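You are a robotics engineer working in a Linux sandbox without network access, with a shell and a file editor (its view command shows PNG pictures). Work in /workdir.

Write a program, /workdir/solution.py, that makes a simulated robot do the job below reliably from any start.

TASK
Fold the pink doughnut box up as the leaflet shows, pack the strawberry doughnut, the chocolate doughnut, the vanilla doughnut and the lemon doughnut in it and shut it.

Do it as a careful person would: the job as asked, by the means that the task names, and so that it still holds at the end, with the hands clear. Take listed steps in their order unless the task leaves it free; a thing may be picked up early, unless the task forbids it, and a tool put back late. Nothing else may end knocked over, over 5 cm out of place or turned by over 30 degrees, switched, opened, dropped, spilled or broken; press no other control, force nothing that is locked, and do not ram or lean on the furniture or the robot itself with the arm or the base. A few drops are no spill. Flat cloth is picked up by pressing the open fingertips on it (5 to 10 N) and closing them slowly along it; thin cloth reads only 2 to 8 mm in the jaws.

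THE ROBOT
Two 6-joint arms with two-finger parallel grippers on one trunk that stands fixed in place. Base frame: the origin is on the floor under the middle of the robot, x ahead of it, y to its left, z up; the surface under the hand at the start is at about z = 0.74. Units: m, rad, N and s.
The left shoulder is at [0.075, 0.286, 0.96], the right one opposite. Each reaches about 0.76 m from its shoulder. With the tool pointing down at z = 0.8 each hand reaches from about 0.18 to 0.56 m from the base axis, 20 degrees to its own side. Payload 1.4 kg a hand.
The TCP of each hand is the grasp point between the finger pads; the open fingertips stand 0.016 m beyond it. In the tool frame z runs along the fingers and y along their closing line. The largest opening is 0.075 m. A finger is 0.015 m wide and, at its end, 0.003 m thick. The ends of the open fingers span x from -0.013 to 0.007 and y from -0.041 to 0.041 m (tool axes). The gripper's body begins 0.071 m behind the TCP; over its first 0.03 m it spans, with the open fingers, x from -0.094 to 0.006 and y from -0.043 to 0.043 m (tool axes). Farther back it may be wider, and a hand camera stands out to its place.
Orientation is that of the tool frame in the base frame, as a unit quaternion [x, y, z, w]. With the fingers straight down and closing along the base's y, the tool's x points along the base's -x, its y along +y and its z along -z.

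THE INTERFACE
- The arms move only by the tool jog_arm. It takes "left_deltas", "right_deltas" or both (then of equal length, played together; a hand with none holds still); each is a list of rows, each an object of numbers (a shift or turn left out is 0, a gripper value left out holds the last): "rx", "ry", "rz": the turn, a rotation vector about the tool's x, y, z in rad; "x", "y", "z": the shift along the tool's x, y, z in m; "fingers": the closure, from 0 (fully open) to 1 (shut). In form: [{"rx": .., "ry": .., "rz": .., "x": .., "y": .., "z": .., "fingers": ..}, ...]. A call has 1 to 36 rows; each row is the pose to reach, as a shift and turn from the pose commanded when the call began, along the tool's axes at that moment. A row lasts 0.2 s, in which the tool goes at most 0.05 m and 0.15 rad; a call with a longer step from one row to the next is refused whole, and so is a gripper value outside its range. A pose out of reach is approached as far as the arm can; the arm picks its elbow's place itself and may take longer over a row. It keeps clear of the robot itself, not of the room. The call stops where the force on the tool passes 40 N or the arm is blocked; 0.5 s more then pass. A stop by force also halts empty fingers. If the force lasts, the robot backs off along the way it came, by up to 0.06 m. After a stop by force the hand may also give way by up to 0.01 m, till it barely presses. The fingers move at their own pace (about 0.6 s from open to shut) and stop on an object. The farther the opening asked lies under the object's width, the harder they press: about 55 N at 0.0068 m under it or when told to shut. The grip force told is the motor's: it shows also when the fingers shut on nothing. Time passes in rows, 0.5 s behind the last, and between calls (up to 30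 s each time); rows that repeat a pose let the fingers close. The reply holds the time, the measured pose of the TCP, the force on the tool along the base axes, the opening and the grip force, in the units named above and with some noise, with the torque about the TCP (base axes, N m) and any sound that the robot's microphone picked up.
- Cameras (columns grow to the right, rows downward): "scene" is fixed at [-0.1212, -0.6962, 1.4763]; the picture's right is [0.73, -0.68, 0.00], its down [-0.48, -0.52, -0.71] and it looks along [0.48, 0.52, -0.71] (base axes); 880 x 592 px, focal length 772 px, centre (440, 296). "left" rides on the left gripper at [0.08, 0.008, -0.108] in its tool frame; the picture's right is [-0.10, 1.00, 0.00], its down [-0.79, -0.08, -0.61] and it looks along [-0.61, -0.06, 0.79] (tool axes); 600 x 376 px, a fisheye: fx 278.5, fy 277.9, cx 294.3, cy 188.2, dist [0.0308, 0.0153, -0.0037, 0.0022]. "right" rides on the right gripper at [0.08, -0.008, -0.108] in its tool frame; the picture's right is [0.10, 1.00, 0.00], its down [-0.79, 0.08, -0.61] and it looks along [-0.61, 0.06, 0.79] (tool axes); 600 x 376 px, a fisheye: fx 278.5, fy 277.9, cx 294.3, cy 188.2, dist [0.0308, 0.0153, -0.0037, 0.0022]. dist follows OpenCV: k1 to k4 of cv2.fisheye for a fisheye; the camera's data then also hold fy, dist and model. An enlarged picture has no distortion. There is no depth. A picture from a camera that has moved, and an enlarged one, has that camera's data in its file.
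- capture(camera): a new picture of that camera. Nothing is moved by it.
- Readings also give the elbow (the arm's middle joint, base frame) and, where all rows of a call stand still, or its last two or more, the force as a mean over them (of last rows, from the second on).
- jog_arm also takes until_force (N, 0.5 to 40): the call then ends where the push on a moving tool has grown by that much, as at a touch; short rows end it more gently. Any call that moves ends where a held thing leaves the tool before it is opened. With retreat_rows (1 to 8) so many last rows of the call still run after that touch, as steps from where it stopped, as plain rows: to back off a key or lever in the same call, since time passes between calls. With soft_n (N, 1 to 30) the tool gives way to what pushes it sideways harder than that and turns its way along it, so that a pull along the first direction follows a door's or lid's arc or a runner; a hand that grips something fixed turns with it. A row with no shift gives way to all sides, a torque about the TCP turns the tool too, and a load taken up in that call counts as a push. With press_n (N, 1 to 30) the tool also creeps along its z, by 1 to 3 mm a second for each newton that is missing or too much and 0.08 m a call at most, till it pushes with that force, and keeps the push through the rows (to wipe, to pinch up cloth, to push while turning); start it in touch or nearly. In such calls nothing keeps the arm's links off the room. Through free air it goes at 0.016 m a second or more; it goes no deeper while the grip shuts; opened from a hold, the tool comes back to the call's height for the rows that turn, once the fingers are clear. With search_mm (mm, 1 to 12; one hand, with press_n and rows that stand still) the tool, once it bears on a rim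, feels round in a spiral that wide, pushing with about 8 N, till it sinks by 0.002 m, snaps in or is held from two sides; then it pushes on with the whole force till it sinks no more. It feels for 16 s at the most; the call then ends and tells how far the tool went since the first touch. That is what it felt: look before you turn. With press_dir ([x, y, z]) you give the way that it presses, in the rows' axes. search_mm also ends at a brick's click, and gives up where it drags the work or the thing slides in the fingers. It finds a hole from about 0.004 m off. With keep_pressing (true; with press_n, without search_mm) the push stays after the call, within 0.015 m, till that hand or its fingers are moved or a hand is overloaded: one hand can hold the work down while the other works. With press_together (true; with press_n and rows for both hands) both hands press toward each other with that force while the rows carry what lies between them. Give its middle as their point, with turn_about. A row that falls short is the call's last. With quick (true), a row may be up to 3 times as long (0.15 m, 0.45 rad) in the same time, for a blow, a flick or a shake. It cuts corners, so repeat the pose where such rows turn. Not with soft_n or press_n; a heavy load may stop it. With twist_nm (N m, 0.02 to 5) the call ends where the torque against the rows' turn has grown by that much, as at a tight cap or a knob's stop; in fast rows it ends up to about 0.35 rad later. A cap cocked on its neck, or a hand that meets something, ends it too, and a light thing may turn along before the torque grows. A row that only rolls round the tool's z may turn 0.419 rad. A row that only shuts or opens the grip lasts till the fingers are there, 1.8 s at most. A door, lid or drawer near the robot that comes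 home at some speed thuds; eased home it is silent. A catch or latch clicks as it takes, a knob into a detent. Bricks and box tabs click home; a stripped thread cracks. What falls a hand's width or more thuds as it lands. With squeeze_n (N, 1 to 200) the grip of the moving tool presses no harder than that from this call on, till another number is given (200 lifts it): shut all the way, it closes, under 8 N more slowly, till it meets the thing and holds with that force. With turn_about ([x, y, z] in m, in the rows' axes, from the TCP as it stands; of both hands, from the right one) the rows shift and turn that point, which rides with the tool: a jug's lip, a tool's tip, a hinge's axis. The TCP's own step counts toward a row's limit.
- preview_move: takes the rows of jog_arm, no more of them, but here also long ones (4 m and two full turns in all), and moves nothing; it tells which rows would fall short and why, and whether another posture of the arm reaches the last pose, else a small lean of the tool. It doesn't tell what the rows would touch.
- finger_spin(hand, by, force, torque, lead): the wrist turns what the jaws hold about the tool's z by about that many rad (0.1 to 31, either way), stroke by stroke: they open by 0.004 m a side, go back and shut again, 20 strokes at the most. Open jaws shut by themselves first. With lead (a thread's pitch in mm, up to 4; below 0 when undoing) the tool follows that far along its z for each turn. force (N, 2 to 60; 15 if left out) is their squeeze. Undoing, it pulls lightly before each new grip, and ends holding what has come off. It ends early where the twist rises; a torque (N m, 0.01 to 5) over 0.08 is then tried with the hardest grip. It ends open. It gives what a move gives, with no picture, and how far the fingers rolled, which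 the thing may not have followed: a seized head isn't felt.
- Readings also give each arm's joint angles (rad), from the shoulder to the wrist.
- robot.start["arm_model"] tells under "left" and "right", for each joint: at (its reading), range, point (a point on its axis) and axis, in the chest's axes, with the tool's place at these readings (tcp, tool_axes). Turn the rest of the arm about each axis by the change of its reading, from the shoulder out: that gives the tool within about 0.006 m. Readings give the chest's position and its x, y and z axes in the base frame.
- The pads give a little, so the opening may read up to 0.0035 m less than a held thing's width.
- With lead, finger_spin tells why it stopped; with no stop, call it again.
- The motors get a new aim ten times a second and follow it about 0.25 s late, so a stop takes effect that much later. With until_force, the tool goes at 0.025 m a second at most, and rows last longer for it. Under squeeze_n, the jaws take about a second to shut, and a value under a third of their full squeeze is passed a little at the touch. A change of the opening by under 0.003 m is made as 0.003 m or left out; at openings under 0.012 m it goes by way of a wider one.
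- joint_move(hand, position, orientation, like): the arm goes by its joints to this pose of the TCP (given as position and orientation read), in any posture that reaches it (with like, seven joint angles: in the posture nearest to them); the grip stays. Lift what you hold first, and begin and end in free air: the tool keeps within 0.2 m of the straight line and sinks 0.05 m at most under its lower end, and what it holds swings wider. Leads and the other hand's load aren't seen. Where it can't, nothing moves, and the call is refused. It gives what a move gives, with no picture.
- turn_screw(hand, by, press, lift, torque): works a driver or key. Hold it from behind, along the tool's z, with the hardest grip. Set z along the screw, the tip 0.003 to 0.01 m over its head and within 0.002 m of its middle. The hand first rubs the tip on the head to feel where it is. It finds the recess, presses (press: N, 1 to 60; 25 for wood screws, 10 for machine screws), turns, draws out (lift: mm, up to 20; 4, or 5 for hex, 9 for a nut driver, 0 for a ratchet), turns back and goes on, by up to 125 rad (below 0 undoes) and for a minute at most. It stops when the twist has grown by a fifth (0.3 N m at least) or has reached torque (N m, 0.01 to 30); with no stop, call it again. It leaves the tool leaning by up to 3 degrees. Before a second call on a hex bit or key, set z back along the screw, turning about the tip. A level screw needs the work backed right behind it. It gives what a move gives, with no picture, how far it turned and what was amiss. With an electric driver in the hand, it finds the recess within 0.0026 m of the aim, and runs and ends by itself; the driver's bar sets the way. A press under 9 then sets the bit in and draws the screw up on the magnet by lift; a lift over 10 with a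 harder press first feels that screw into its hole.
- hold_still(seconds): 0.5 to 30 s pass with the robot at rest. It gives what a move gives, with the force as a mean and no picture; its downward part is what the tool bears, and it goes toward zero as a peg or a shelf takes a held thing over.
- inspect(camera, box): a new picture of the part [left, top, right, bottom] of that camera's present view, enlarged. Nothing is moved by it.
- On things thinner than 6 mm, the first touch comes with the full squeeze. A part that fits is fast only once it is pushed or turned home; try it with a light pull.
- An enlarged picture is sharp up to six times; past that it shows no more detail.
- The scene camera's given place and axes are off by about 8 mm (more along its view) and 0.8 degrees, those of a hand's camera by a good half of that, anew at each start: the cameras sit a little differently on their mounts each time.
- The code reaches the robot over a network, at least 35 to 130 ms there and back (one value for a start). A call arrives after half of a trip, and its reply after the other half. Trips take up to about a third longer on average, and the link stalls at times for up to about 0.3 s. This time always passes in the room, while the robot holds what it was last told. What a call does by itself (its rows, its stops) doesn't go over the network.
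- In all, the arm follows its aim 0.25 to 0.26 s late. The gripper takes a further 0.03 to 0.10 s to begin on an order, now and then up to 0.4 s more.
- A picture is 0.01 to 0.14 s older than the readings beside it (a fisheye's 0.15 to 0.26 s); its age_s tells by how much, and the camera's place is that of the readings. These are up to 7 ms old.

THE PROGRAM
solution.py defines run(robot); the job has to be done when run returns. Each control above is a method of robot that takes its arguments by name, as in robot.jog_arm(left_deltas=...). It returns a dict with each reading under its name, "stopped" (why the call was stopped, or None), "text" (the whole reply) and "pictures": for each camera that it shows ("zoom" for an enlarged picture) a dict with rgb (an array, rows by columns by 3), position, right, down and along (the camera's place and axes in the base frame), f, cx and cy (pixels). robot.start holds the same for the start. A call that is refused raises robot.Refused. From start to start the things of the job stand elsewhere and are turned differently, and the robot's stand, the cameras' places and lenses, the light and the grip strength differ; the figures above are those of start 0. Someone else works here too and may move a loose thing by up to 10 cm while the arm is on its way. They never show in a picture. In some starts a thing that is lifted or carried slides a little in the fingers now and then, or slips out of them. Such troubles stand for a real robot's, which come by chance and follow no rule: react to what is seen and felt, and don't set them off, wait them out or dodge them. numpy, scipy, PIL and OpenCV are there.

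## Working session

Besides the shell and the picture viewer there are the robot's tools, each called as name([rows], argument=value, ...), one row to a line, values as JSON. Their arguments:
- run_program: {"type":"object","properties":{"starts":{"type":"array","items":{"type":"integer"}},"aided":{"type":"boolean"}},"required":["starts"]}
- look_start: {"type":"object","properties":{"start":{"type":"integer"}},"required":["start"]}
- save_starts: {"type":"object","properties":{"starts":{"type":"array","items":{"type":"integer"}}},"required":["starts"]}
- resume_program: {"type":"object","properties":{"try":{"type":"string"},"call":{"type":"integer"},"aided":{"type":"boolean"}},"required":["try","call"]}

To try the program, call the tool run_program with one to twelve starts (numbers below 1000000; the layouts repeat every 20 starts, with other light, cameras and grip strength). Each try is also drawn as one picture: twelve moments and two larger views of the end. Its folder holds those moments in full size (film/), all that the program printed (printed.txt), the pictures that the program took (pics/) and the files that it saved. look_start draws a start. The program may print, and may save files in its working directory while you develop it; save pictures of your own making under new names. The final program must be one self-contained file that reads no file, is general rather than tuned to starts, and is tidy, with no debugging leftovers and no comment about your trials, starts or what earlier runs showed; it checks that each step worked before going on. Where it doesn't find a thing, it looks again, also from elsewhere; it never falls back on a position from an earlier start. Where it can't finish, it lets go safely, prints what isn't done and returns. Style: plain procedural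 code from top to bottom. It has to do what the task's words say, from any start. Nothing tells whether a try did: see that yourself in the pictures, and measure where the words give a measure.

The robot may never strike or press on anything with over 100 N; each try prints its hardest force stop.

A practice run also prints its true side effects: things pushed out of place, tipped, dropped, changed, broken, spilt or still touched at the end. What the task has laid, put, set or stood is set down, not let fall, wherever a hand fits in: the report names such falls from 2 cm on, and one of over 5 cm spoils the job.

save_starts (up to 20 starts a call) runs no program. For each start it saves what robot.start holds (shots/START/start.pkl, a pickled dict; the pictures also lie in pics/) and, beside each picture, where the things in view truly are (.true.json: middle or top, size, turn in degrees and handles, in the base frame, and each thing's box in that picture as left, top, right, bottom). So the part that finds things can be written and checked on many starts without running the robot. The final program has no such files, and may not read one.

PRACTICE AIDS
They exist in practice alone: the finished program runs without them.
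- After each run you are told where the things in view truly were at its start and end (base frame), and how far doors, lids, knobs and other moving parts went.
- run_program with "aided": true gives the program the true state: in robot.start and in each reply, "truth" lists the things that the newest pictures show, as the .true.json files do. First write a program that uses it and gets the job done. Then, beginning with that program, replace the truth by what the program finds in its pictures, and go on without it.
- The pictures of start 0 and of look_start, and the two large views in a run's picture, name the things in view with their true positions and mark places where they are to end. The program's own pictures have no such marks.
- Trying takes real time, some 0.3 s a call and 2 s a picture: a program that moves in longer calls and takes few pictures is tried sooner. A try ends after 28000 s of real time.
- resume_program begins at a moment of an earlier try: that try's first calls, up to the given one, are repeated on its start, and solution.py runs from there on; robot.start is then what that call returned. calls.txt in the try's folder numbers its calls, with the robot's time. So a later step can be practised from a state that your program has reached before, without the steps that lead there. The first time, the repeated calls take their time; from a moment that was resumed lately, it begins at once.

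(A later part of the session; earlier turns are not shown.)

```bash
cd /workdir && cat src/e_move.py src/e_start.py src/y_run.py
```

```text
# ---------------------------------------------------------------- moving

OPEN, PINCH = 0.075, 0.001


def tool_pose(point, fingers, front, spot=(0.0, 0.0, TIP)):
    """The tool frame with this spot of it at the point, its z along `fingers` and its x toward `front`."""
    z = unit(fingers)
    y = unit(np.cross(z, front))
    R = np.column_stack([np.cross(y, z), y, z])
    return frame(R, np.asarray(point) - R @ spot)


def body_gap(S, hand, T):
    """How much more room than it needs a hand at this frame has to its upper arm, its arm's foot and the stand."""
    aimed, joints, _ = arm_chain(hand, readings_for(S, hand, T)[0])
    points = apply(aimed, [(0.08, 0, -0.108), *product((-0.094, 0.006), (-0.043, 0.043), (-0.071, -0.1))])
    camera = np.arange(len(points)) == 0
    return np.min([distance_to_link(points, joints[1], joints[2]) - 0.092,
                   distance_to_link(points, joints[0] - 0.1 * UP, joints[0]) - 0.092 - 0.023 * camera,
                   np.linalg.norm(np.maximum(points[:, ::2] - STAND_CORNER, 0), axis=1) - 0.03 - 0.02 * camera])


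def at_ease(S, hand, T):
    """Whether the arm reaches a frame with room to spare."""
    return readings_for(S, hand, T)[1] > 0.06 and body_gap(S, hand, T) > 0


def friction(load):
    """How far the aim has to lead each joint to move it."""
    return np.array([4, 5, 5, 12, 13, 10]) / 1000 + np.array([0, 1.8, 2.6, 2, 0, 0]) * np.abs(load) / 1000


def aims_for(S, hand, poses, pushes=None):
    """The joint aims that lead the soft arm along these true frames, with these pushes."""
    bias, scale = S["drag"][hand]
    way, before, aims = S["way"][hand], true_joints(S, hand), []
    for k, T in enumerate(poses):
        q = links_for(S, hand, T)
        way = np.clip(way + (q - before) / 0.003, -1, 1)
        before = q
        S["push"][hand] = np.zeros(3) if pushes is None else pushes[k]
        torques = push_torques(hand, q, S["push"][hand])
        load = weight_torques(hand, q) - torques
        aims.append(q - joint_errors(arm_errors(S, hand), load, 0.01 * way) + bias
                    + 0.9 * way * scale * friction(load) + torques / STIFFNESS)
    S["way"][hand] = way
    return aims


def fits_a_row(hand, a, b):
    v = untwist(inverse(forward(hand, a)) @ forward(hand, b))
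    return np.linalg.norm(v[:3]) < 0.044 and np.linalg.norm(v[3:]) < 0.14


def short_steps(S, aims):
    """The rows of joint aims, with more between them where a step is too long: (number of the row, aims)."""
    steps, last = [], {hand: S["aim"][hand] for hand in aims}
    for k in range(max(len(rows) for rows in aims.values())):
        goal = {hand: np.clip(rows[min(k, len(rows) - 1)], JOINT_LOW, JOINT_HIGH) for hand, rows in aims.items()}
        for parts in range(1, 100):
            lines = {hand: np.linspace(last[hand], goal[hand], parts + 1) for hand in aims}
            if all(fits_a_row(hand, a, b) for hand, line in lines.items() for a, b in zip(line, line[1:])):
                break
        steps += [(k, {hand: lines[hand][i + 1] for hand in aims}) for i in range(parts)]
        last = goal
    return steps


def jog(S, steps, widths, **options):
    """One call of jog_arm with these steps."""
    deltas = {}
    for hand in steps[0][1]:
        back = inverse(forward(hand, S["aim"][hand]))
        rows = deltas[hand + "_deltas"] = []
        for k, goal in steps:
            rows.append(dict(zip(("x", "y", "z", "rx", "ry", "rz"), untwist(back @ forward(hand, goal[hand])).tolist())))
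            if hand in widths:
                S["aimed width"][hand] = widths[hand][min(k, len(widths[hand]) - 1)]
                rows[-1]["fingers"] = float(np.clip(1 - S["aimed width"][hand] / OPEN, 0, 1))
        S["aim"][hand] = steps[-1][1][hand]
    reply = S["robot"].jog_arm(**deltas, **options)
    note_readings(S, reply)
    S["clicks"] += str(reply.get("heard")).count("click")
    return reply


def play(S, aims, widths=None, **options):
    """Send joint aims and openings row by row; goes on after a grip on card has lost its touch, but after no other stop."""
    widths = {hand: np.ravel(values) for hand, values in (widths or {}).items()}
    steps = short_steps(S, aims)
    while steps:
        reply = jog(S, steps[:36], widths, **options)
        if not reply["stopped"] and "out of reach" not in reply["text"]:
            steps = steps[36:]
            continue
        wanted, lost = dict(S["aim"]), HANDS if reply["stopped"] else list(steps[0][1])
        S["astray"].update(lost)
        S["aim"].update({hand: S["q"][hand].copy() for hand in lost})
        slip = re.search(r"row (\d+).*left the tool", str(reply["stopped"]))
        if not slip or S["carrying"]:
            for hand in lost:
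                S["way"][hand], S["push"][hand] = np.zeros(6), np.zeros(3)
            return False
        steps = steps[min(int(slip[1]), len(steps)) - 1:]
        rest = short_steps(S, {hand: [goal.get(hand, wanted[hand]) for _, goal in steps] for hand in HANDS})
        steps = [(steps[k][0], goal) for k, goal in rest]
    return True


def wait(S, seconds):
    note_readings(S, S["robot"].hold_still(seconds=seconds))


def between(A, B, count):
    """Frames from A, left out, to B; the fingertip goes straight."""
    spin = untwist(inverse(A) @ B)[3:]
    a, b = tip_of(A), tip_of(B)
    poses = []
    for share in np.arange(1, count + 1) / count:
        R = A[:3, :3] @ cv2.Rodrigues(spin * share)[0]
        poses.append(frame(R, a + share * (b - a) - TIP * R[:, 2]))
    return poses


def follow(S, hand, poses, width=None, pushes=None, rest=1, **options):
    aims = aims_for(S, hand, poses, pushes)
    return play(S, {hand: aims + aims[-1:] * rest}, None if width is None else {hand: width}, **options)


def lead(S, hand, poses, widths, most=16):
    """Go from frame to frame against unknown forces: after each, the push grows by what the soft arm gave way."""
    push = S["push"][hand][:3]
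    for T, width in zip(poses, np.broadcast_to(widths, len(poses))):
        if not follow(S, hand, [T], width, [push], rest=0):
            return False
        J = np.array([push_torques(hand, S["q"][hand], e) for e in np.eye(3)])
        give = J / STIFFNESS @ J.T + 0.0007 * np.eye(3)
        push = push + 0.6 * np.linalg.solve(give, tip_of(T) - tip_of(true_tool(S, hand)))
        push = push * min(1.0, most / np.linalg.norm(push))
    return True


def glide(S, hand, T, width=None, speed=0.08, rest=2):
    """Go straight to a true frame."""
    now = true_tool(S, hand)
    v = untwist(inverse(now) @ T)
    count = int(max(np.linalg.norm(v[:3]) / (0.2 * speed), np.linalg.norm(v[3:]) / 0.1)) + 1
    return follow(S, hand, between(now, T, count), width, rest=rest)


def arc(hand, A, B):
    """Frames from A, left out, to B, on the way that the joints take evenly."""
    a, b = joints_for(hand, A), joints_for(hand, B)
    v = untwist(inverse(A) @ B)
    count = int(max(np.linalg.norm(v[:3]) / 0.035, np.linalg.norm(v[3:]) / 0.12, np.abs(b - a).max() / 0.12)) + 1
    return [forward(hand, a + (b - a) * (k + 1) / count) for k in range(count)]


def raised(T, height):
    """The frame lifted till its fingertips are this high over the table."""
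    return shifted(T, max(0.0, TABLE + height - tip_of(T)[2]) * UP)


def way_across(S, hand, A, B, height):
    """Frames from A, left out, to B, at least so high; where the hand would brush the robot it swings farther out."""
    ways = []
    for x in (0.0, 0.31, 0.35, 0.39):
        stations = [A] + [shifted(T, (x - tip_of(T)[0], 0, 0)) for T in (A, B) if tip_of(T)[0] < x] + [B]
        poses = [raised(F, height) for a, b in zip(stations, stations[1:]) for F in arc(hand, a, b)]
        ways.append((min(body_gap(S, hand, F) for F in poses), poses))
        if ways[-1][0] > min(0.0, body_gap(S, hand, A), body_gap(S, hand, B)) - 0.003:
            break
    return max(ways, key=lambda way: way[0])[1]


def travel(S, hand, T, width=None, height=0.09):
    """Go up to this height, across, and down to a true frame; tells whether the hand got there."""
    for _ in range(2):
        if hand in S["astray"]:
            withdraw(S, hand)
        now = true_tool(S, hand)
        up, over = raised(now, height), raised(T, height)
        rise, fall = (int(np.linalg.norm(B[:3, 3] - A[:3, 3]) / 0.025 + 0.9) for A, B in ((now, up), (over, T)))
        poses = between(now, up, rise) + way_across(S, hand, up, over, height) + between(over, T, fall + 1)
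        widths = width if width is None or not rise else [S["aimed width"][hand]] * rise + [width]
        if follow(S, hand, poses, widths, rest=2) and np.linalg.norm(tip_of(true_tool(S, hand)) - tip_of(T)) < 0.02:
            learn_friction(S, hand)
            return True
        print('travel missed by', 1000 * (tip_of(true_tool(S, hand)) - tip_of(T)), S['reply']['text'][:200])  #dev
        S["astray"].add(hand)
    return False


def learn_friction(S, hand):
    """Fit the friction to how far the joints lag behind their aims after a free move."""
    q, way = S["q"][hand], S["way"][hand]
    bias, scale = S["drag"][hand]
    size = friction(weight_torques(hand, q))
    miss = (S["aim"][hand] - q - bias - way * scale * size) * (np.abs(way) > 0.99)
    S["drag"][hand] = np.array([bias + 0.15 * miss, np.clip(scale + 0.15 * miss * way / size, 0.4, 2.0)])


def settle(S, hand, T, within=0.0012, tries=3):
    """Correct the aim, in free air, till the fingertip is where this frame has it."""
    for _ in range(tries):
        if np.linalg.norm(tip_of(true_tool(S, hand)) - tip_of(T)) < within:
            return True
        q, lead = S["q"][hand], S["aim"][hand] - S["q"][hand]
        miss = links_for(S, hand, T) - true_joints(S, hand)
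        bias, scale = S["drag"][hand]
        way = np.sign(miss)
        needed = bias + 0.9 * way * scale * friction(weight_torques(hand, q))
        aim = q + miss + way * np.maximum(way * lead, way * needed)
        moves = np.abs(miss) > 0.0015
        S["way"][hand] = np.where(moves, way, S["way"][hand])
        play(S, {hand: [np.where(moves, aim, S["aim"][hand])] * 2})
    return False


def find_aim(S, hand):
    """After a stop, in free air: make the arm's aim a known one again."""
    reply = S["reply"]
    try:
        note_readings(S, S["robot"].joint_move(hand=hand, position=list(reply[hand + "_position"]),
                                               orientation=list(reply[hand + "_orientation"]),
                                               like=list(reply[hand + "_joint angles"])))
        S["aim"][hand] = backward(hand, tool_read(reply, hand))[0]
    except S["robot"].Refused:
        step = np.array([0.02, -0.06, -0.05, 0.04, 0.04, 0.04])
        for _ in range(2):
            home, lags = S["aim"][hand].copy(), []
            for aim in (home + step, home):
                play(S, {hand: [aim] * 3})
                lags.append(S["q"][hand] - aim)
            S["aim"][hand] = home + np.mean(lags, axis=0) + S["drag"][hand][0]
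    S["way"][hand] = np.zeros(6)
    S["astray"].discard(hand)


def withdraw(S, hand, width=None, distance=0.06):
    """Ease off, draw the fingers back along themselves, and find the aim again if a stop lost it."""
    T = true_tool(S, hand)
    back = unit(UP - T[:3, 2])
    poses = [T] + [shifted(T, share * distance * back) for share in (0.05, 0.2, 0.5, 1.0)]
    follow(S, hand, poses, width, pushes=[0.4 * S["push"][hand]] + [np.zeros(3)] * 4)
    if hand in S["astray"]:
        find_aim(S, hand)


# ---------------------------------------------------------------- getting to know the place

def find_blank(S):
    """Find the flat blank with any camera, then tie the other cameras to it."""
    pictures = S["robot"].start["pictures"]
    for first in ("right", "scene", "left"):
        x, P = S["x"].copy(), S["P"].copy()
        for k, (value, doubt) in enumerate(zip(search_box(S, first, pictures[first], 0.22, 0.8), (0.02, 0.02, 0.08))):
            expect(S, BOX_AT + k, value, doubt)
        if share_found(fit_box(S, first, pictures[first], 28), least=150) > 0.7:
            for camera in [camera for camera in pictures if camera != first]:
                look(S, camera, picture=pictures[camera], reach=40)
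            return True
        S["x"], S["P"] = x, P
    return False


def park(S, hand, height=0.2):
    """Put a hand aside, high over its own part of the table."""
    point = (0.34, 0.24, TABLE + 0.24) if hand == "left" else (0.34, -0.44, TABLE + 0.27)
    return travel(S, hand, tool_pose(point, -UP, (-1, 0, 0)), height=height)


def view_pose(S, hand, point):
    """A frame from which the hand's camera looks down on a point of the table, or None."""
    for lean, ahead in product((0, 15, 30, 42), (-0.035, 0.0, 0.035, -0.08)):
        fingers = leaning(lean, (0, ARM_BASE[hand][1] - point[1] + 1e-6))
        T = tool_pose((point[0] + ahead, point[1], TABLE + 0.17), fingers, (-1, 0, 0))
        if at_ease(S, hand, T):
            return T
    return None


def look_down(S, hand, point, height=0.17):
    """Bring the open hand over a point of the table and take a picture; None if it can't get there."""
    T = view_pose(S, hand, point)
    return take(S, hand) if T is not None and travel(S, hand, T, OPEN, height) else None


def find_tray(S):
    """Note the tray's corners, from the start's pictures or else from above."""
    for camera in ("left", "scene"):
        S["tray"] = see_tray(S, camera, S["robot"].start["pictures"][camera])
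        if S["tray"] is not None:
            return True
    for point in ((0.35, 0.15), (0.45, 0.2), (0.33, 0.3), (0.42, 0.05)):
        picture = look_down(S, "left", point)
        S["tray"] = picture and see_tray(S, "left", picture)
        if S["tray"] is not None:
            return True
    return False


def calibrate_arm(S, hand, middle):
    """Learn an arm's errors from pictures of the blank, taken in various postures around a point of the table."""
    s = 1 if hand == "left" else -1
    views = (((0, 60, 140), 20, (0, 1), (-1, 0)), ((-30, 60, 100), 30, (-1, 1), (0, 1)),
             ((20, 40, 90), 30, (0.3, 1), (0.7, 1)), ((-40, 40, 85), 25, (-1, 0.5), (-1, -0.2)))
    measured = set()
    for k, ((x, y, z), lean, toward, front) in enumerate(views):
        T = tool_pose(np.r_[middle, TABLE] + np.array([x, s * y, z]) / 1000,
                      leaning(lean, (toward[0], s * toward[1])), (front[0], s * front[1], 0))
        width = OPEN if k < 2 or (k == 2 and OPEN not in measured) else 0.0
        if at_ease(S, hand, T) and travel(S, hand, T, width):
            look(S, hand, reach=28)
            if width not in measured and fit_fingertips(S, hand):
                measured.add(width)
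            compare(S, 'cal %s %d %s' % (hand, k, measured))  #dev


def get_ready(S):
    """Find the blank and the tray, and learn the right arm's errors."""
    if not (find_blank(S) and find_tray(S) and park(S, "left")):
        return False
    calibrate_arm(S, "right", np.clip(S["x"][BOX_AT:BOX_AT + 2], (0.33, -0.32), (0.42, -0.12)))
    return True


# ---------------------------------------------------------------- the job

STEPS = (("find the blank and the tray", get_ready),
         ("fold the sides up", fold_sides),
         ("fold the ears in", fold_ears),
         ("fold and lock the front wall", fold_front),
         ("fold the back wall up", fold_back),
         ("fold the lid's wings and flap in", fold_lid_parts),
         ("stand the box ready", ready_for_packing),
         ("pack the doughnuts", pack_doughnuts),
         ("shut the lid", shut_lid))


def clear_hands(S):
    """Let go of whatever is held, and take both hands up and aside."""
    for hand in HANDS[::-1]:
        withdraw(S, hand, min(S["width"][hand] + 0.016, OPEN))
        park(S, hand, max(lid_top(S), 0.12))


def run(robot):
    S = new_state(robot)
    for k, (words, step) in enumerate(STEPS):
        try:
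            done = step(S)
        except robot.Refused as refusal:
            done = print("Refused:", refusal)
        if not done:
            print("Not done:", "; ".join(words for words, _ in STEPS[k:]))
            break
    clear_hands(S)
```

```bash
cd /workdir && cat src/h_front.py
```

```text
# ---------------------------------------------------------------- the front wall

# The left hand's way over the front wall: its inner fingertip's y and z and its opening in mm, and its lean in degrees.
SWEEP = np.array([(206, 4, 0, 40), (182, 4, 0, 40), (178, 15, 0, 40), (172, 33, 0, 40), (163, 49, 0, 40),
                  (151, 63, 0, 40), (137, 74, 10, 40), (120, 80, 22, 40), (101, 84, 35, 40), (84, 83, 47, 40),
                  (73, 76, 55, 40), (66, 66, 56, 40), (62, 55, 53, 32)], float)
# And on down, astride the wall, with the downward push in N.
CATCH = np.array([(63, 43, 46, 24, 6), (65, 31, 39, 17, 9), (68, 21, 34, 12, 12), (75, 15, 26, 10, 12)], float)
DESCENT = np.array([(76, 8, 24, 0, 13), (78, 4, 22, 0, 15), (83, 4, 16, 0, 11), (86, 4, 12.5, 0, 8)], float)


def front_pose(S, y, z, width, lean):
    """The left hand across the front wall (in mm): it leans outward or, to leave room, toward the near side."""
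    T = tool_pose((0.004, y / 1000, z / 1000), leaning(lean, (0, 1)), (-1, 0, 0), (0, 0, 0))
    corner = np.array([0.005, -np.sign(T[1, 1]) * width / 2000, TIP])
    return box_frame(S) @ T @ frame(turn((0, -1, 0), np.radians(30 * (1 - lean / 40)))) @ frame(p=-corner)


def halved(stations):
    """The stations after the first, with one more between each two."""
    steps = np.arange(0.5, len(stations) - 0.9, 0.5)
    return np.column_stack([np.interp(steps, range(len(stations)), column) for column in stations.T])


def push_down_astride(S, stations):
    for *station, down in stations:
        if not follow(S, "left", [front_pose(S, *station)] * 2, station[2] / 1000, [-down * UP] * 2):
            return False
        ftrace(S, '%d %d' % tuple(station[:2]))  #dev
    return True


def sweep_front(S):
    """Lift the front wall by its lip, curl its inner wall over the ears, and end astride both."""
    if not travel(S, "left", front_pose(S, 206, 35, 0, 40), 0.0):
        return False
    box_may_have_moved(S, 0.002)
    look(S, "left")
    compare(S, 'front')  #dev
    stations = halved(SWEEP)
    return (glide(S, "left", front_pose(S, *SWEEP[0]))
            and lead(S, "left", [front_pose(S, *station) for station in stations], stations[:, 2] / 1000)
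            and push_down_astride(S, CATCH))


def front_is_up(S):
    """Look whether the front wall stands in the left hand's jaws, or how else it lies."""
    picture, guesses = take(S, "right"), []
    box_may_have_moved(S, 0.004)
    for front, top, inner in ((2, 0, 20), (20, 5, 30), (45, 20, 50), (90.5, 30, 120)):
        for name, degrees, doubt in (("front", front, 1 if front > 90 else 12), ("top", top, 12), ("inner", inner, 8),
                                     ("near side", 84, 3), ("far side", 84, 3)):
            expect_crease(S, name, degrees, doubt)
        guesses.append((S["x"].copy(), S["P"].copy()))
    best_fit(S, "right", picture, guesses)
    compare(S, 'up? front top inner')  #dev
    return degrees_of(S, "front") > 75


def raise_front(S):
    """Sweep the front wall up, while the right hand holds the floor down, till it is seen to stand."""
    def over_floor(x, z):
        return box_frame(S) @ tool_pose((x, -0.05, z), leaning(25, (0, -1)), (0, -1, 0))

    for _ in range(3):
        if not (raise_edge(S, "inner", 17, 42) and hold_down(S, "right", over_floor(0, CARD), 0.07, 22)):
            return False
        swept = sweep_front(S)
        if not swept:
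            withdraw(S, "left")
        withdraw(S, "right")
        travel(S, "right", over_floor(0.03, 0.08), 0.0, height=0.07)
        if front_is_up(S) and swept:
            return True
        withdraw(S, "left")
        park(S, "left", 0.12)
    return False


def draw_box(S, goal):
    """Slide the box by its front wall to this place and turn, and go down astride that wall."""
    start, poses = S["x"][BOX_AT:BOX_AT + 3].copy(), []
    height = 1000 * (tip_of(true_tool(S, "left"))[2] - TABLE)
    for share in np.r_[np.linspace(0, 1, 9), 1]:
        S["x"][BOX_AT:BOX_AT + 3] = start + share * (goal - start)
        poses.append(front_pose(S, 78, height, 20, 10 * (1 - share)))
    S["push"]["left"] = -3 * UP
    lead(S, "left", poses, 0.02, most=8)
    ftrace(S, 'drawn')  #dev
    return push_down_astride(S, DESCENT) and tip_of(true_tool(S, "left"))[2] < TABLE + 0.015


def press_tabs(S):
    """Press on the front wall's top with the right hand, the left one setting the inner wall, till both tabs click."""
    def pose(y, z):
        return box_frame(S) @ tool_pose((0.062, y, z), leaning(24, (1, -1)), (-0.5, -1, 0), (-0.003, 0, TIP))

    S["clicks"] = 0
    expect_crease(S, "top", 50, 10)
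    box_may_have_moved(S, 0.007)
    travel(S, "right", pose(0.03, 0.075), 0.0, height=0.07)
    for y in (0.093, 0.095, 0.091, 0.096, 0.093):
        glide(S, "right", pose(0.088, 0.075))
        box_may_have_moved(S, 0.002)
        if not look(S, "right"):
            continue
        compare(S, 'press')  #dev
        glide(S, "right", pose(y, 0.063))
        settle(S, "right", pose(y, 0.061))
        if follow(S, "right", [pose(y, 0.052)] * 8, pushes=-np.outer((3, 6, 10, 15, 20, 24, 27, 27), UP)):
            print(tip(S, 'right'), S['reply']['right_wrist_force'], end=' '); angles(S)  #dev
            for width in (0.006, 0.0125, 0.006, 0.016):
                if S["clicks"] < 2:
                    play(S, {"left": [S["aim"]["left"]] * 4}, {"left": width})
                    angles(S, width)  #dev
            if S["clicks"] >= 2:
                play(S, {"left": [S["aim"]["left"]] * 20}, {"left": 0.02})
                angles(S, 'pressed on')  #dev
        withdraw(S, "right", distance=0.025)
        expect_crease(S, "top", 75, 8)
        expect_crease(S, "inner", 103, 8)
        if S["clicks"] >= 2:
            break
    travel(S, "right", pose(-0.05, 0.1), height=0.07)
    return S["clicks"] >= 2


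def fold_front(S):
    """Raise the front wall, roll its top and inner wall in, and lock their tabs; the left hand stays on that wall."""
    goal = np.array([0.35, min(-0.12, S["tray"][:, 1].min() - 0.135), 0.0])
    if not (raise_front(S) and draw_box(S, goal) and press_tabs(S)):
        return False
    for name, degrees, doubt in (("front", 90.3, 0.2), ("top", 78, 2), ("inner", 102, 2),
                                 ("near side", 89, 0.5), ("far side", 89, 0.5)):
        expect_crease(S, name, degrees, doubt)
    return True
```

```bash
cd /workdir && awk '$1>=410' runs/068_start8/printed.txt | cut -c1-210 | head -70; echo ======; awk '$1>=325 && $1<=506' runs/068_start19/printed.txt | cut -c1-210 | head -70
```

```text
413 STEP 2 True [81.7, 84.2, 90.1, 89.8, 90.2, '?', '?', '?', '?', -0.2, 0.1, 0.3, 0.6, 0.0] [1.6 5.2] 0
419 hover near 0.98  [ 358.  -233.5] -0.9 ([0.361, -0.229], -1.0)
426 shut w 42.5 17.0 [18.6 -0.5 -1.5] [-0.1, 6.0, 23.8] 0.5 [3.  1.5] -0
428 turned 42 w 40.9 7.7 [16.  -1.8 16.2] [-2.8, 3.8, 23.4] 35.5 [3.  1.5] -0
433 held w 40.8 8.1 [16.  -1.8 16.7] [-3.4, 2.9, 23.2] 35.6 [3.  1.5] -0
438 hover near 0.97  [ 358.7 -237.2] -1.4 ([0.361, -0.234], -2.0)
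445 shut w 43.0 17.7 [17.   2.2 -0.8] [-2.1, 6.2, 24.5] 17.4 [2.3 1.2] -1
454 turned 42 w 40.9 4.5 [13.1  0.9 16.4] [0.8, 3.1, 19.1] 57.9 [2.3 1.2] -1
458 held w 40.9 5.5 [13.   0.8 16.3] [-1.3, 3.1, 21.0] 58.6 [2.3 1.2] -1
464 hover near 0.71 far side 84/76 [ 361.6 -245.1] -2.7 ([0.363, -0.242], -3.0)
481 front near 0.82 front 0/0 far side 84/76 [ 362.6 -246.4] -2.8 ([0.364, -0.242], -3.0)
517 up? front top inner near 0.82 front 3/-0 top 3/0 inner 21/32 [ 362.9 -246.5] -2.6 ([0.364, -0.242], -3.0)
531 hover near 0.95 inner 27/32 [ 362.5 -246.4] -2.6 ([0.364, -0.242], -3.0)
543 front near 0.93 inner 29/32 front 1/3 [ 362.1 -249. ] -2.6 ([0.364, -0.242], -3.0)
581 up? front top inner near 0.93 inner 20/27 top 1/5 front 4/110 far front ear 90/151 near front ear 90/151 far side 80/62 near side 75/62 [ 359.5 -244.8] -0.4 ([0.364, -0.243], -3.0)
595 hover NOT SEEN inner 20/43 top 1/5 front 4/84 lid 0/4 far side 80/68 near side 75/66 [ 359.5 -244.8] -0.4 ([0.309, 0.2], 2.0)
599 hover NOT SEEN inner 20/43 top 1/5 front 4/84 lid 0/4 far side 80/68 near side 75/66 back 0/4 [ 359.5 -244.8] -0.4 ([0.308, 0.2], 2.0)
604 hover NOT SEEN inner 20/43 top 1/5 front 4/84 lid 0/4 far side 80/68 near side 75/66 back 0/4 [ 359.5 -244.8] -0.4 ([0.308, 0.201], 2.0)
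604 STEP 3 False [65.9, 67.9, '?', '?', 90.8, 90.8, 83.9, 4.8, 43.2, 4.5, 4.1, 0.3, 0.6, 0.5] [-51.5 445.8] 33
ALERTS ['214 stopped in row 6 (right hand): the held thing left the tool; the comma', '447 stopped in row 6 (right hand): the held thing left the tool; the comma', '449 stopped in row 2 (right hand): the held t
======
326 STEP 2 True [82.4, 84.5, 89.9, 90.0, 90.3, '?', '?', '?', '?', -0.1, 0.1, 0.2, 0.2, 0.0] [-0.5 -3.9] 0
331 hover near 0.99  [ 369.4 -305.2] -0.1 ([0.369, -0.309], 0.0)
338 shut w 42.2 13.1 [20.4  2.5 -2.3] [1.1, 8.3, 20.5] 0.4 [ 0.6 -6.8] 0
340 turned 42 w 41.1 10.9 [15.4  1.1 15.7] [0.3, 4.7, 18.6] 34.1 [ 0.6 -6.8] 0
345 held w 40.8 11.0 [15.4  1.1 15.7] [0.9, 5.1, 18.5] 34.2 [ 0.6 -6.8] 0
349 hover near 0.98 far side 84/82 [ 370.6 -312.5] -0.8 ([0.37, -0.317], -1.0)
356 shut w 43.9 12.7 [18.2  0.5 -1.5] [-0.1, 6.9, 19.7] 16.1 [-0.6 -6.5] -0
359 turned 42 w 40.8 5.7 [12.9 -0.6 15.5] [0.0, 5.3, 18.2] 50.1 [-0.6 -6.5] -0
363 held w 40.8 5.4 [12.9 -0.5 15.4] [-0.7, 5.1, 18.5] 52.3 [-0.6 -6.5] -0
367 hover near 0.88 far side 84/77 [ 372.6 -317.5] -1.3 ([0.371, -0.323], -1.0)
380 front near 0.89 front 0/0 far side 84/77 [ 372.9 -318.4] -1.5 ([0.371, -0.323], -1.0)
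416 up? front top inner near 0.89 front 1/-0 top 2/0 inner 21/27 [ 371.8 -319. ] -1.7 ([0.371, -0.323], -1.0)
429 hover near 0.89 top -8/0 front 3/6 [ 372.2 -319.2] -1.6 ([0.371, -0.323], -1.0)
442 front near 0.99 inner 31/27 top -11/0 front 3/6 [ 372.4 -320.5] -1.5 ([0.371, -0.323], -1.0)
477 up? front top inner near 0.99 inner 57/17 top 36/3 front 58/112 far front ear 91/153 near front ear 90/153 far side 79/60 near side 84/60 [ 382.5 -314.9] -2.2 ([0.37, -0.325], -2.0)
505 hover NOT SEEN inner 57/38 top 36/5 front 58/88 near front ear 90/93 far side 79/68 near side 84/67 back -0/4 [ 382.5 -314.9] -2.2 ([0.304, 0.193], 3.0)
```

View /workdir/runs/068_start8/film.png

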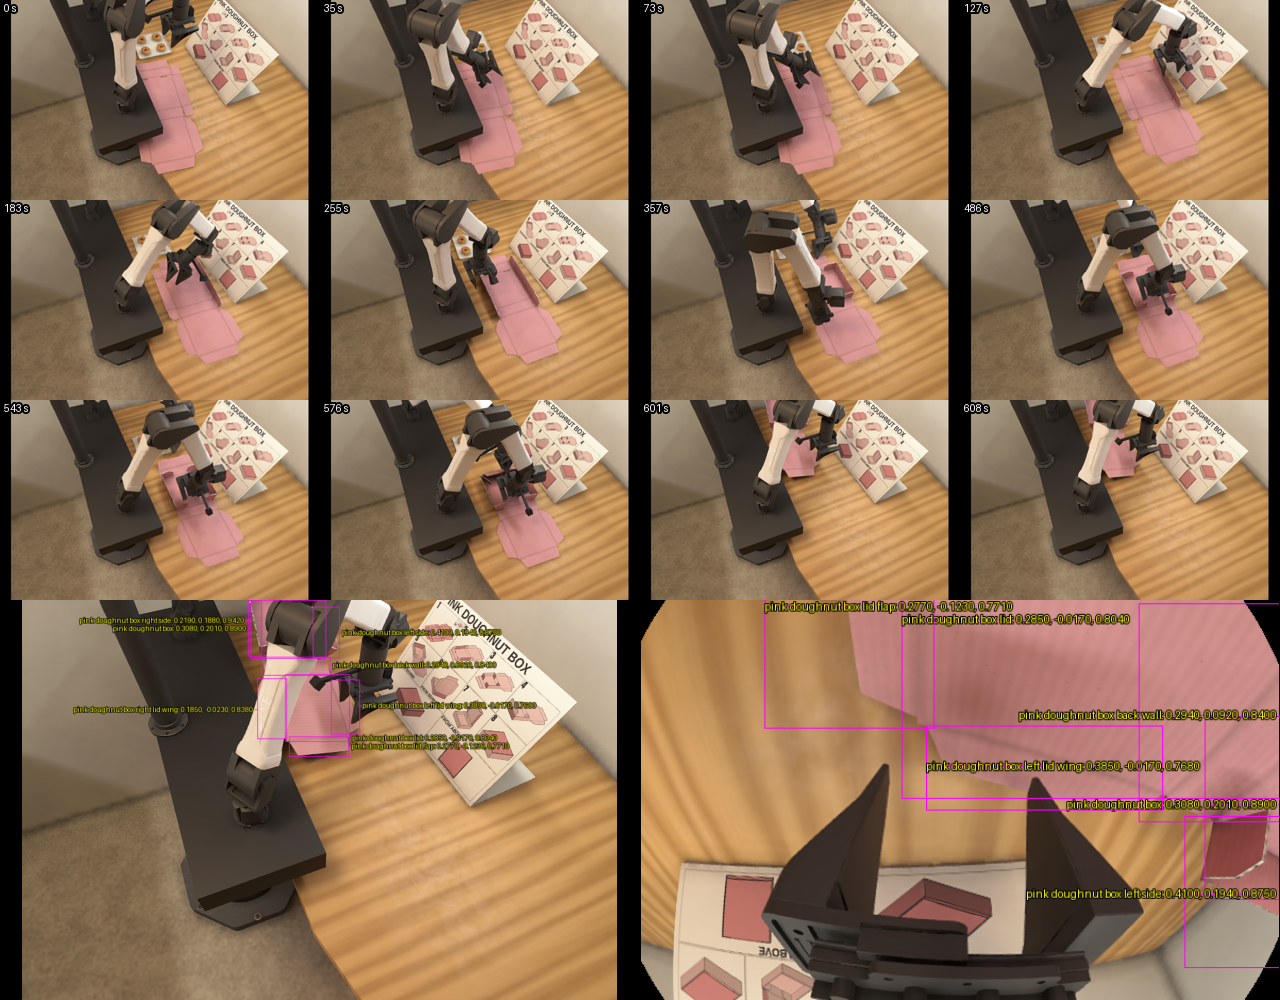

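```bash
cd /workdir && cat dev/trk.py; grep -n -A8 ' front near' runs/068_start19/printed.txt | cut -c1-170 | head -30; echo; for r in runs/06[0-6]_start*; do if grep -q ' front near' $r/printed.txt; then echo $r; grep -B9 -A10 ' front near' $r/printed.txt | cut -c1-150 | head -22; fi; done | head -90
```

```text
import sys; sys.path.insert(0,'/workdir')
from solution import *
run, hand, t0, t1 = sys.argv[1], sys.argv[2], float(sys.argv[3]), float(sys.argv[4])
L = pickle.load(open('/workdir/runs/%s/log.pkl'%run,'rb'))
S = pickle.load(open('/workdir/runs/%s/S.pkl'%run,'rb'))
last=-1
for e in L:
    t = e['reply']['time']
    if t0 < t < t1 and t-last>0.3:
        last=t
        for k in ('aim', 'q', 'way', 'push'): S[k] = e[k]
        S['x'] = e['x']; r = e['reply']
        print('%.1f'%t, tip(S,hand), 'w%.1f'%(1000*r[hand+'_grip_width']), 'push', e['push'][hand][:3], 'F', r[hand+'_wrist_force'], 'q', np.degrees(e['q'][hand]).round().astype(int), (1000*(e['aim'][hand]-e['q'][hand])).round().astype(int), (r.get('stopped') or '')[:40])
61:380 front near 0.89 front 0/0 far side 84/77 [ 372.9 -318.4] -1.5 ([0.371, -0.323], -1.0)
62-63 43 [73.3 27.5] [115.6   8.9] 0.1 [10, 0, 27] [-1.9 -4.6] -1.0 0
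63-65 31 [77.6 17.1] [114.4   4. ] 0.0 [0, 0, 27] [-1.9 -4.6] -1.0 0
64-68 21 [80.9 14.1] [113.6   4.8] 0.0 [0, 0, 27] [-1.9 -4.6] -1.0 0
65-75 15 [87.7 11. ] [113.1   4.6] 0.5 [0, 0, 27] [-1.9 -4.6] -1.0 0
66-416 up? front top inner near 0.89 front 1/-0 top 2/0 inner 21/27 [ 371.8 -319. ] -1.7 ([0.371, -0.323], -1.0)
67-429 hover near 0.89 top -8/0 front 3/6 [ 372.2 -319.2] -1.6 ([0.371, -0.323], -1.0)
68:442 front near 0.99 inner 31/27 top -11/0 front 3/6 [ 372.4 -320.5] -1.5 ([0.371, -0.323], -1.0)
69-63 43 [48.4 78.7] [86.6 54.6] 0.0 [97, 3, 28] [-1.4 -3.5] -1.0 0
70-65 31 [46.3 76. ] [83.2 55.7] 37.0 [100, 4, 26] [-1.4 -3.5] -1.0 0
71-68 21 [42.8 74.7] [80.6 55.9] 54.4 [104, 4, 24] [-1.4 -3.5] -1.0 0
72-75 15 [40.8 73.6] [78.7 55.2] 54.2 [106, 4, 22] [-1.4 -3.5] -1.0 0
73-477 up? front top inner near 0.99 inner 57/17 top 36/3 front 58/112 far front ear 91/153 near front ear 90/153 far side 79/60 near side 84/60 [ 382.5 -314.9] -2.2 ([0.
74-travel missed by [11.4 -1.7 18.9] time: 500.4
75-left_position: [0.3443, 0.2399, 0.9961]
76-left_orientation: [0.006, 1.0, 0.013, -0.016]

runs/060_start0
327 gripped w 2.1 55.3 [26.7  3.7  0.8] [-0.1, 1.2, 1.5] -0.7 [-13.6 -10.7] -2
334 rolled w 2.1 54.3 [-25.2   2.8  14. ] [2.5, 0.5, -1.4] 152.6 [-13.6 -10.7] -2
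347 near front ear near 0.99 37/37 near front ear 90/90 front 0/-0 [ 382.6 -247.3] 2.8 ([0.368, -0.256], 1.0)
358 STEP 2 True [80.0, 86.6, 90.4, 89.5, 89.8, '?', '?', '?', '?', 0.0, 0.0, 0.4, 0.1, 0.0] [-14.6  -8.7] 0
363 hover near 0.87  [ 382.6 -246.3] 2.6 ([0.368, -0.256], 1.0)
370 shut w 42.4 15.3 [17.7 -0.4  2.2] [-0.2, 4.2, 28.9] 0.5 [-14.6 -12.7] -2
372 turned 30 w 42.1 13.3 [17.1  0.3 13.9] [0.8, 3.3, 23.2] 29.0 [-14.6 -12.7] -2
376 held w 42.0 13.0 [16.6 -0.9 15. ] [1.8, 2.7, 22.5] 30.1 [-14.6 -12.7] -2
380 hover near 0.89  [ 382.1 -249.5] 2.6 ([0.368, -0.261], 1.0)
392 front near 0.94 front 0/0 [ 380.9 -253.4] 3.1 ([0.368, -0.261], 1.0)
63 43 [57.1 49.3] [98.  29.2] 1.1 [91, 40, 60] [-12.9  -7.6] 1.0 0
65 31 [58.3 30.8] [95.1 18.3] 1.3 [91, 37, 95] [-12.9  -7.6] 1.0 0
68 21 [61.4 13.4] [95.1  5.2] 4.1 [89, 38, 108] [-12.9  -7.6] 1.0 0
75 15 [67.9  5.5] [93.6  0.4] 1.6 [90, 39, 118] [-12.9  -7.6] 1.0 0
drawn [80.6  3.9] [99.6  4. ] 3.5 [90, 44, 122] [-14.   -1.7] -2.0 0
76 8 [78.8  3.3] [103.2   3.6] 1.9 [90, 39, 120] [-14.    2.3] -2.0 0
78 4 [79.1  4.1] [101.5   4.2] 7.4 [90, 37, 123] [-14.    2.3] -2.0 0
83 4 [83.7  3.1] [100.4   3.2] 9.1 [90, 45, 123] [-14.    0.3] -2.0 0
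86 4 [87.9  2.7] [101.3   2.8] 11.2 [90, 51, 122] [-14.    0.3] -2.0 0
451 press near 0.90 far side 85/88 [ 345.  -136.9] -0.8 ([0.336, -0.147], -2.0)
runs/066_start12
365 hover near 0.99  [ 361.1 -177.8] 1.3 ([0.362, -0.182], 1.0)
372 shut w 42.6 12.5 [18.7 -2.5 -0. ] [1.0, 5.3, 25.9] 0.3 [ 0.9 -6.2] -0
374 turned 30 w 42.3 11.4 [17.3 -2.2 10.7] [1.0, 3.3, 22.7] 27.6 [ 0.9 -6.2] -0
379 held w 42.3 11.2 [17.6 -3.4 11.7] [0.9, 2.1, 22.4] 28.5 [ 0.9 -6.2] -0
383 hover near 0.99  [ 360.3 -181. ] 1.5 ([0.362, -0.187], 1.0)
390 shut w 45.1 20.3 [15.1  0.3  0.4] [1.3, 6.2, 26.1] 12.5 [ 1.7 -9. ] -1
392 turned 30 w 43.4 10.5 [13.   0.2 11.3] [-0.6, 2.9, 23.1] 40.6 [ 1.7 -9. ] -1
396 held w 42.8 8.3 [13.7 -1.6 12.4] [-0.3, 3.9, 21.7] 41.7 [ 1.7 -9. ] -1
401 hover near 0.99  [ 361.8 -187.3] 1.4 ([0.362, -0.192], 1.0)
413 front near 0.86 front 0/0 [ 361.4 -189.2] 1.9 ([0.363, -0.192], 1.0)
63 43 [59.1 41.3] [100.5  21.5] 1.2 [90, 12, 103] [ 1.6 -2.8] 1.0 0
65 31 [56.6 33.3] [93.6 20.4] 1.2 [91, 14, 113] [ 1.6 -2.8] 1.0 0
68 21 [60.5 18.6] [92.8 10.6] 5.6 [90, 27, 119] [ 1.6 -2.8] 1.0 0
75 15 [68.   5.7] [93.8  0.3] 4.0 [90, 35, 122] [ 1.6 -2.8] 1.0 0
drawn [79.9  3.2] [100.1   3.3] 3.3 [90, 41, 123] [1. 2.] -1.0 0
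76 8 [77.8  3.8] [100.5   3.9] 4.9 [90, 36, 124] [0. 4.] -1.0 0
78 4 [77.4  3.2] [99.8  3.2] 4.6 [90, 36, 124] [0. 4.] -1.0 0
83 4 [82.1  3.1] [99.5  3. ] 9.7 [90, 44, 123] [0. 3.] -1.0 0
86 4 [87.   2.7] [100.4   2.7] 8.7 [90, 51, 122] [0. 3.] -1.0 0
472 press near 0.98 top 45/51 [ 347.1 -113.4] -0.4 ([0.35, -0.117], -1.0)
runs/066_start19
380 hover near 0.98  [ 363.  -315.2] -1.9 ([0.381, -0.307], 0.0)
386 shut w 42.2 11.4 [19.   4.5 -3.8] [2.7, 6.0, 22.5] 0.3 [19.   5.2] 2
388 turned 30 w 42.2 11.3 [17.4  2.6  9.2] [1.1, 5.0, 17.2] 24.0 [19.   5.2] 2
392 held w 42.2 10.7 [17.4  2.6  9.6] [1.4, 5.1, 17.3] 24.6 [19.   5.2] 2
396 hover near 0.99  [ 362.8 -317.8] -1.9 ([0.382, -0.311], 0.0)
403 shut w 44.5 16.4 [16.8  2.6 -3.6] [2.3, 7.4, 23.3] 10.3 [19.2  4.8] 2
405 turned 30 w 43.2 10.2 [14.9  0.6  9.2] [0.9, 5.4, 18.4] 34.6 [19.2  4.8] 2
410 held w 43.2 9.8 [14.9  0.7  9.7] [0.3, 4.1, 20.5] 35.3 [19.2  4.8] 2
414 hover near 0.97  [ 362.9 -322.5] -1.9 ([0.381, -0.316], 0.0)
426 front near 0.99 front 0/0 [ 363.7 -326.7] -1.7 ([0.381, -0.316], 0.0)
63 43 [68.9 26.3] [110.8   7.5] 0.0 [0, 0, 16] [17.3 10.7] 0.0 0
65 31 [71.7 23.4] [108.3  10.6] 0.1 [0, 0, 16] [17.3 10.7] 0.0 0
68 21 [74.8 22.8] [107.2  13.6] 0.1 [0, 0, 16] [17.3 10.7] 0.0 0
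75 15 [81.9 19.7] [106.6  13.5] 0.1 [0, 0, 16] [17.3 10.7] 0.0 0
drawn [80.7 17.7] [100.4  17.9] 0.0 [6, -1, 14] [ 26.  -89.8] 2.0 0
76 8 [75.6 12.1] [99.1 12. ] 0.1 [1, -6, 6] [ 25.  -88.8] 2.0 0
78 4 [75.  13.4] [98.5 13.2] 0.2 [1, -6, 6] [ 25.  -88.8] 2.0 0
83 4 [76.5 10.6] [93.2 10.3] 1.9 [1, -6, 6] [ 25.  -88.8] 2.0 0
86 4 [80.3  8.4] [93.6  8.3] 3.1 [1, -6, 6] [ 25.  -88.8] 2.0 0
480 press NOT SEEN inner 120/6 top 50/-6 front 90/1 near side 86/80 [ 350.  -205.2] 0.0 ([0.375, -0.294], 2.0)
```

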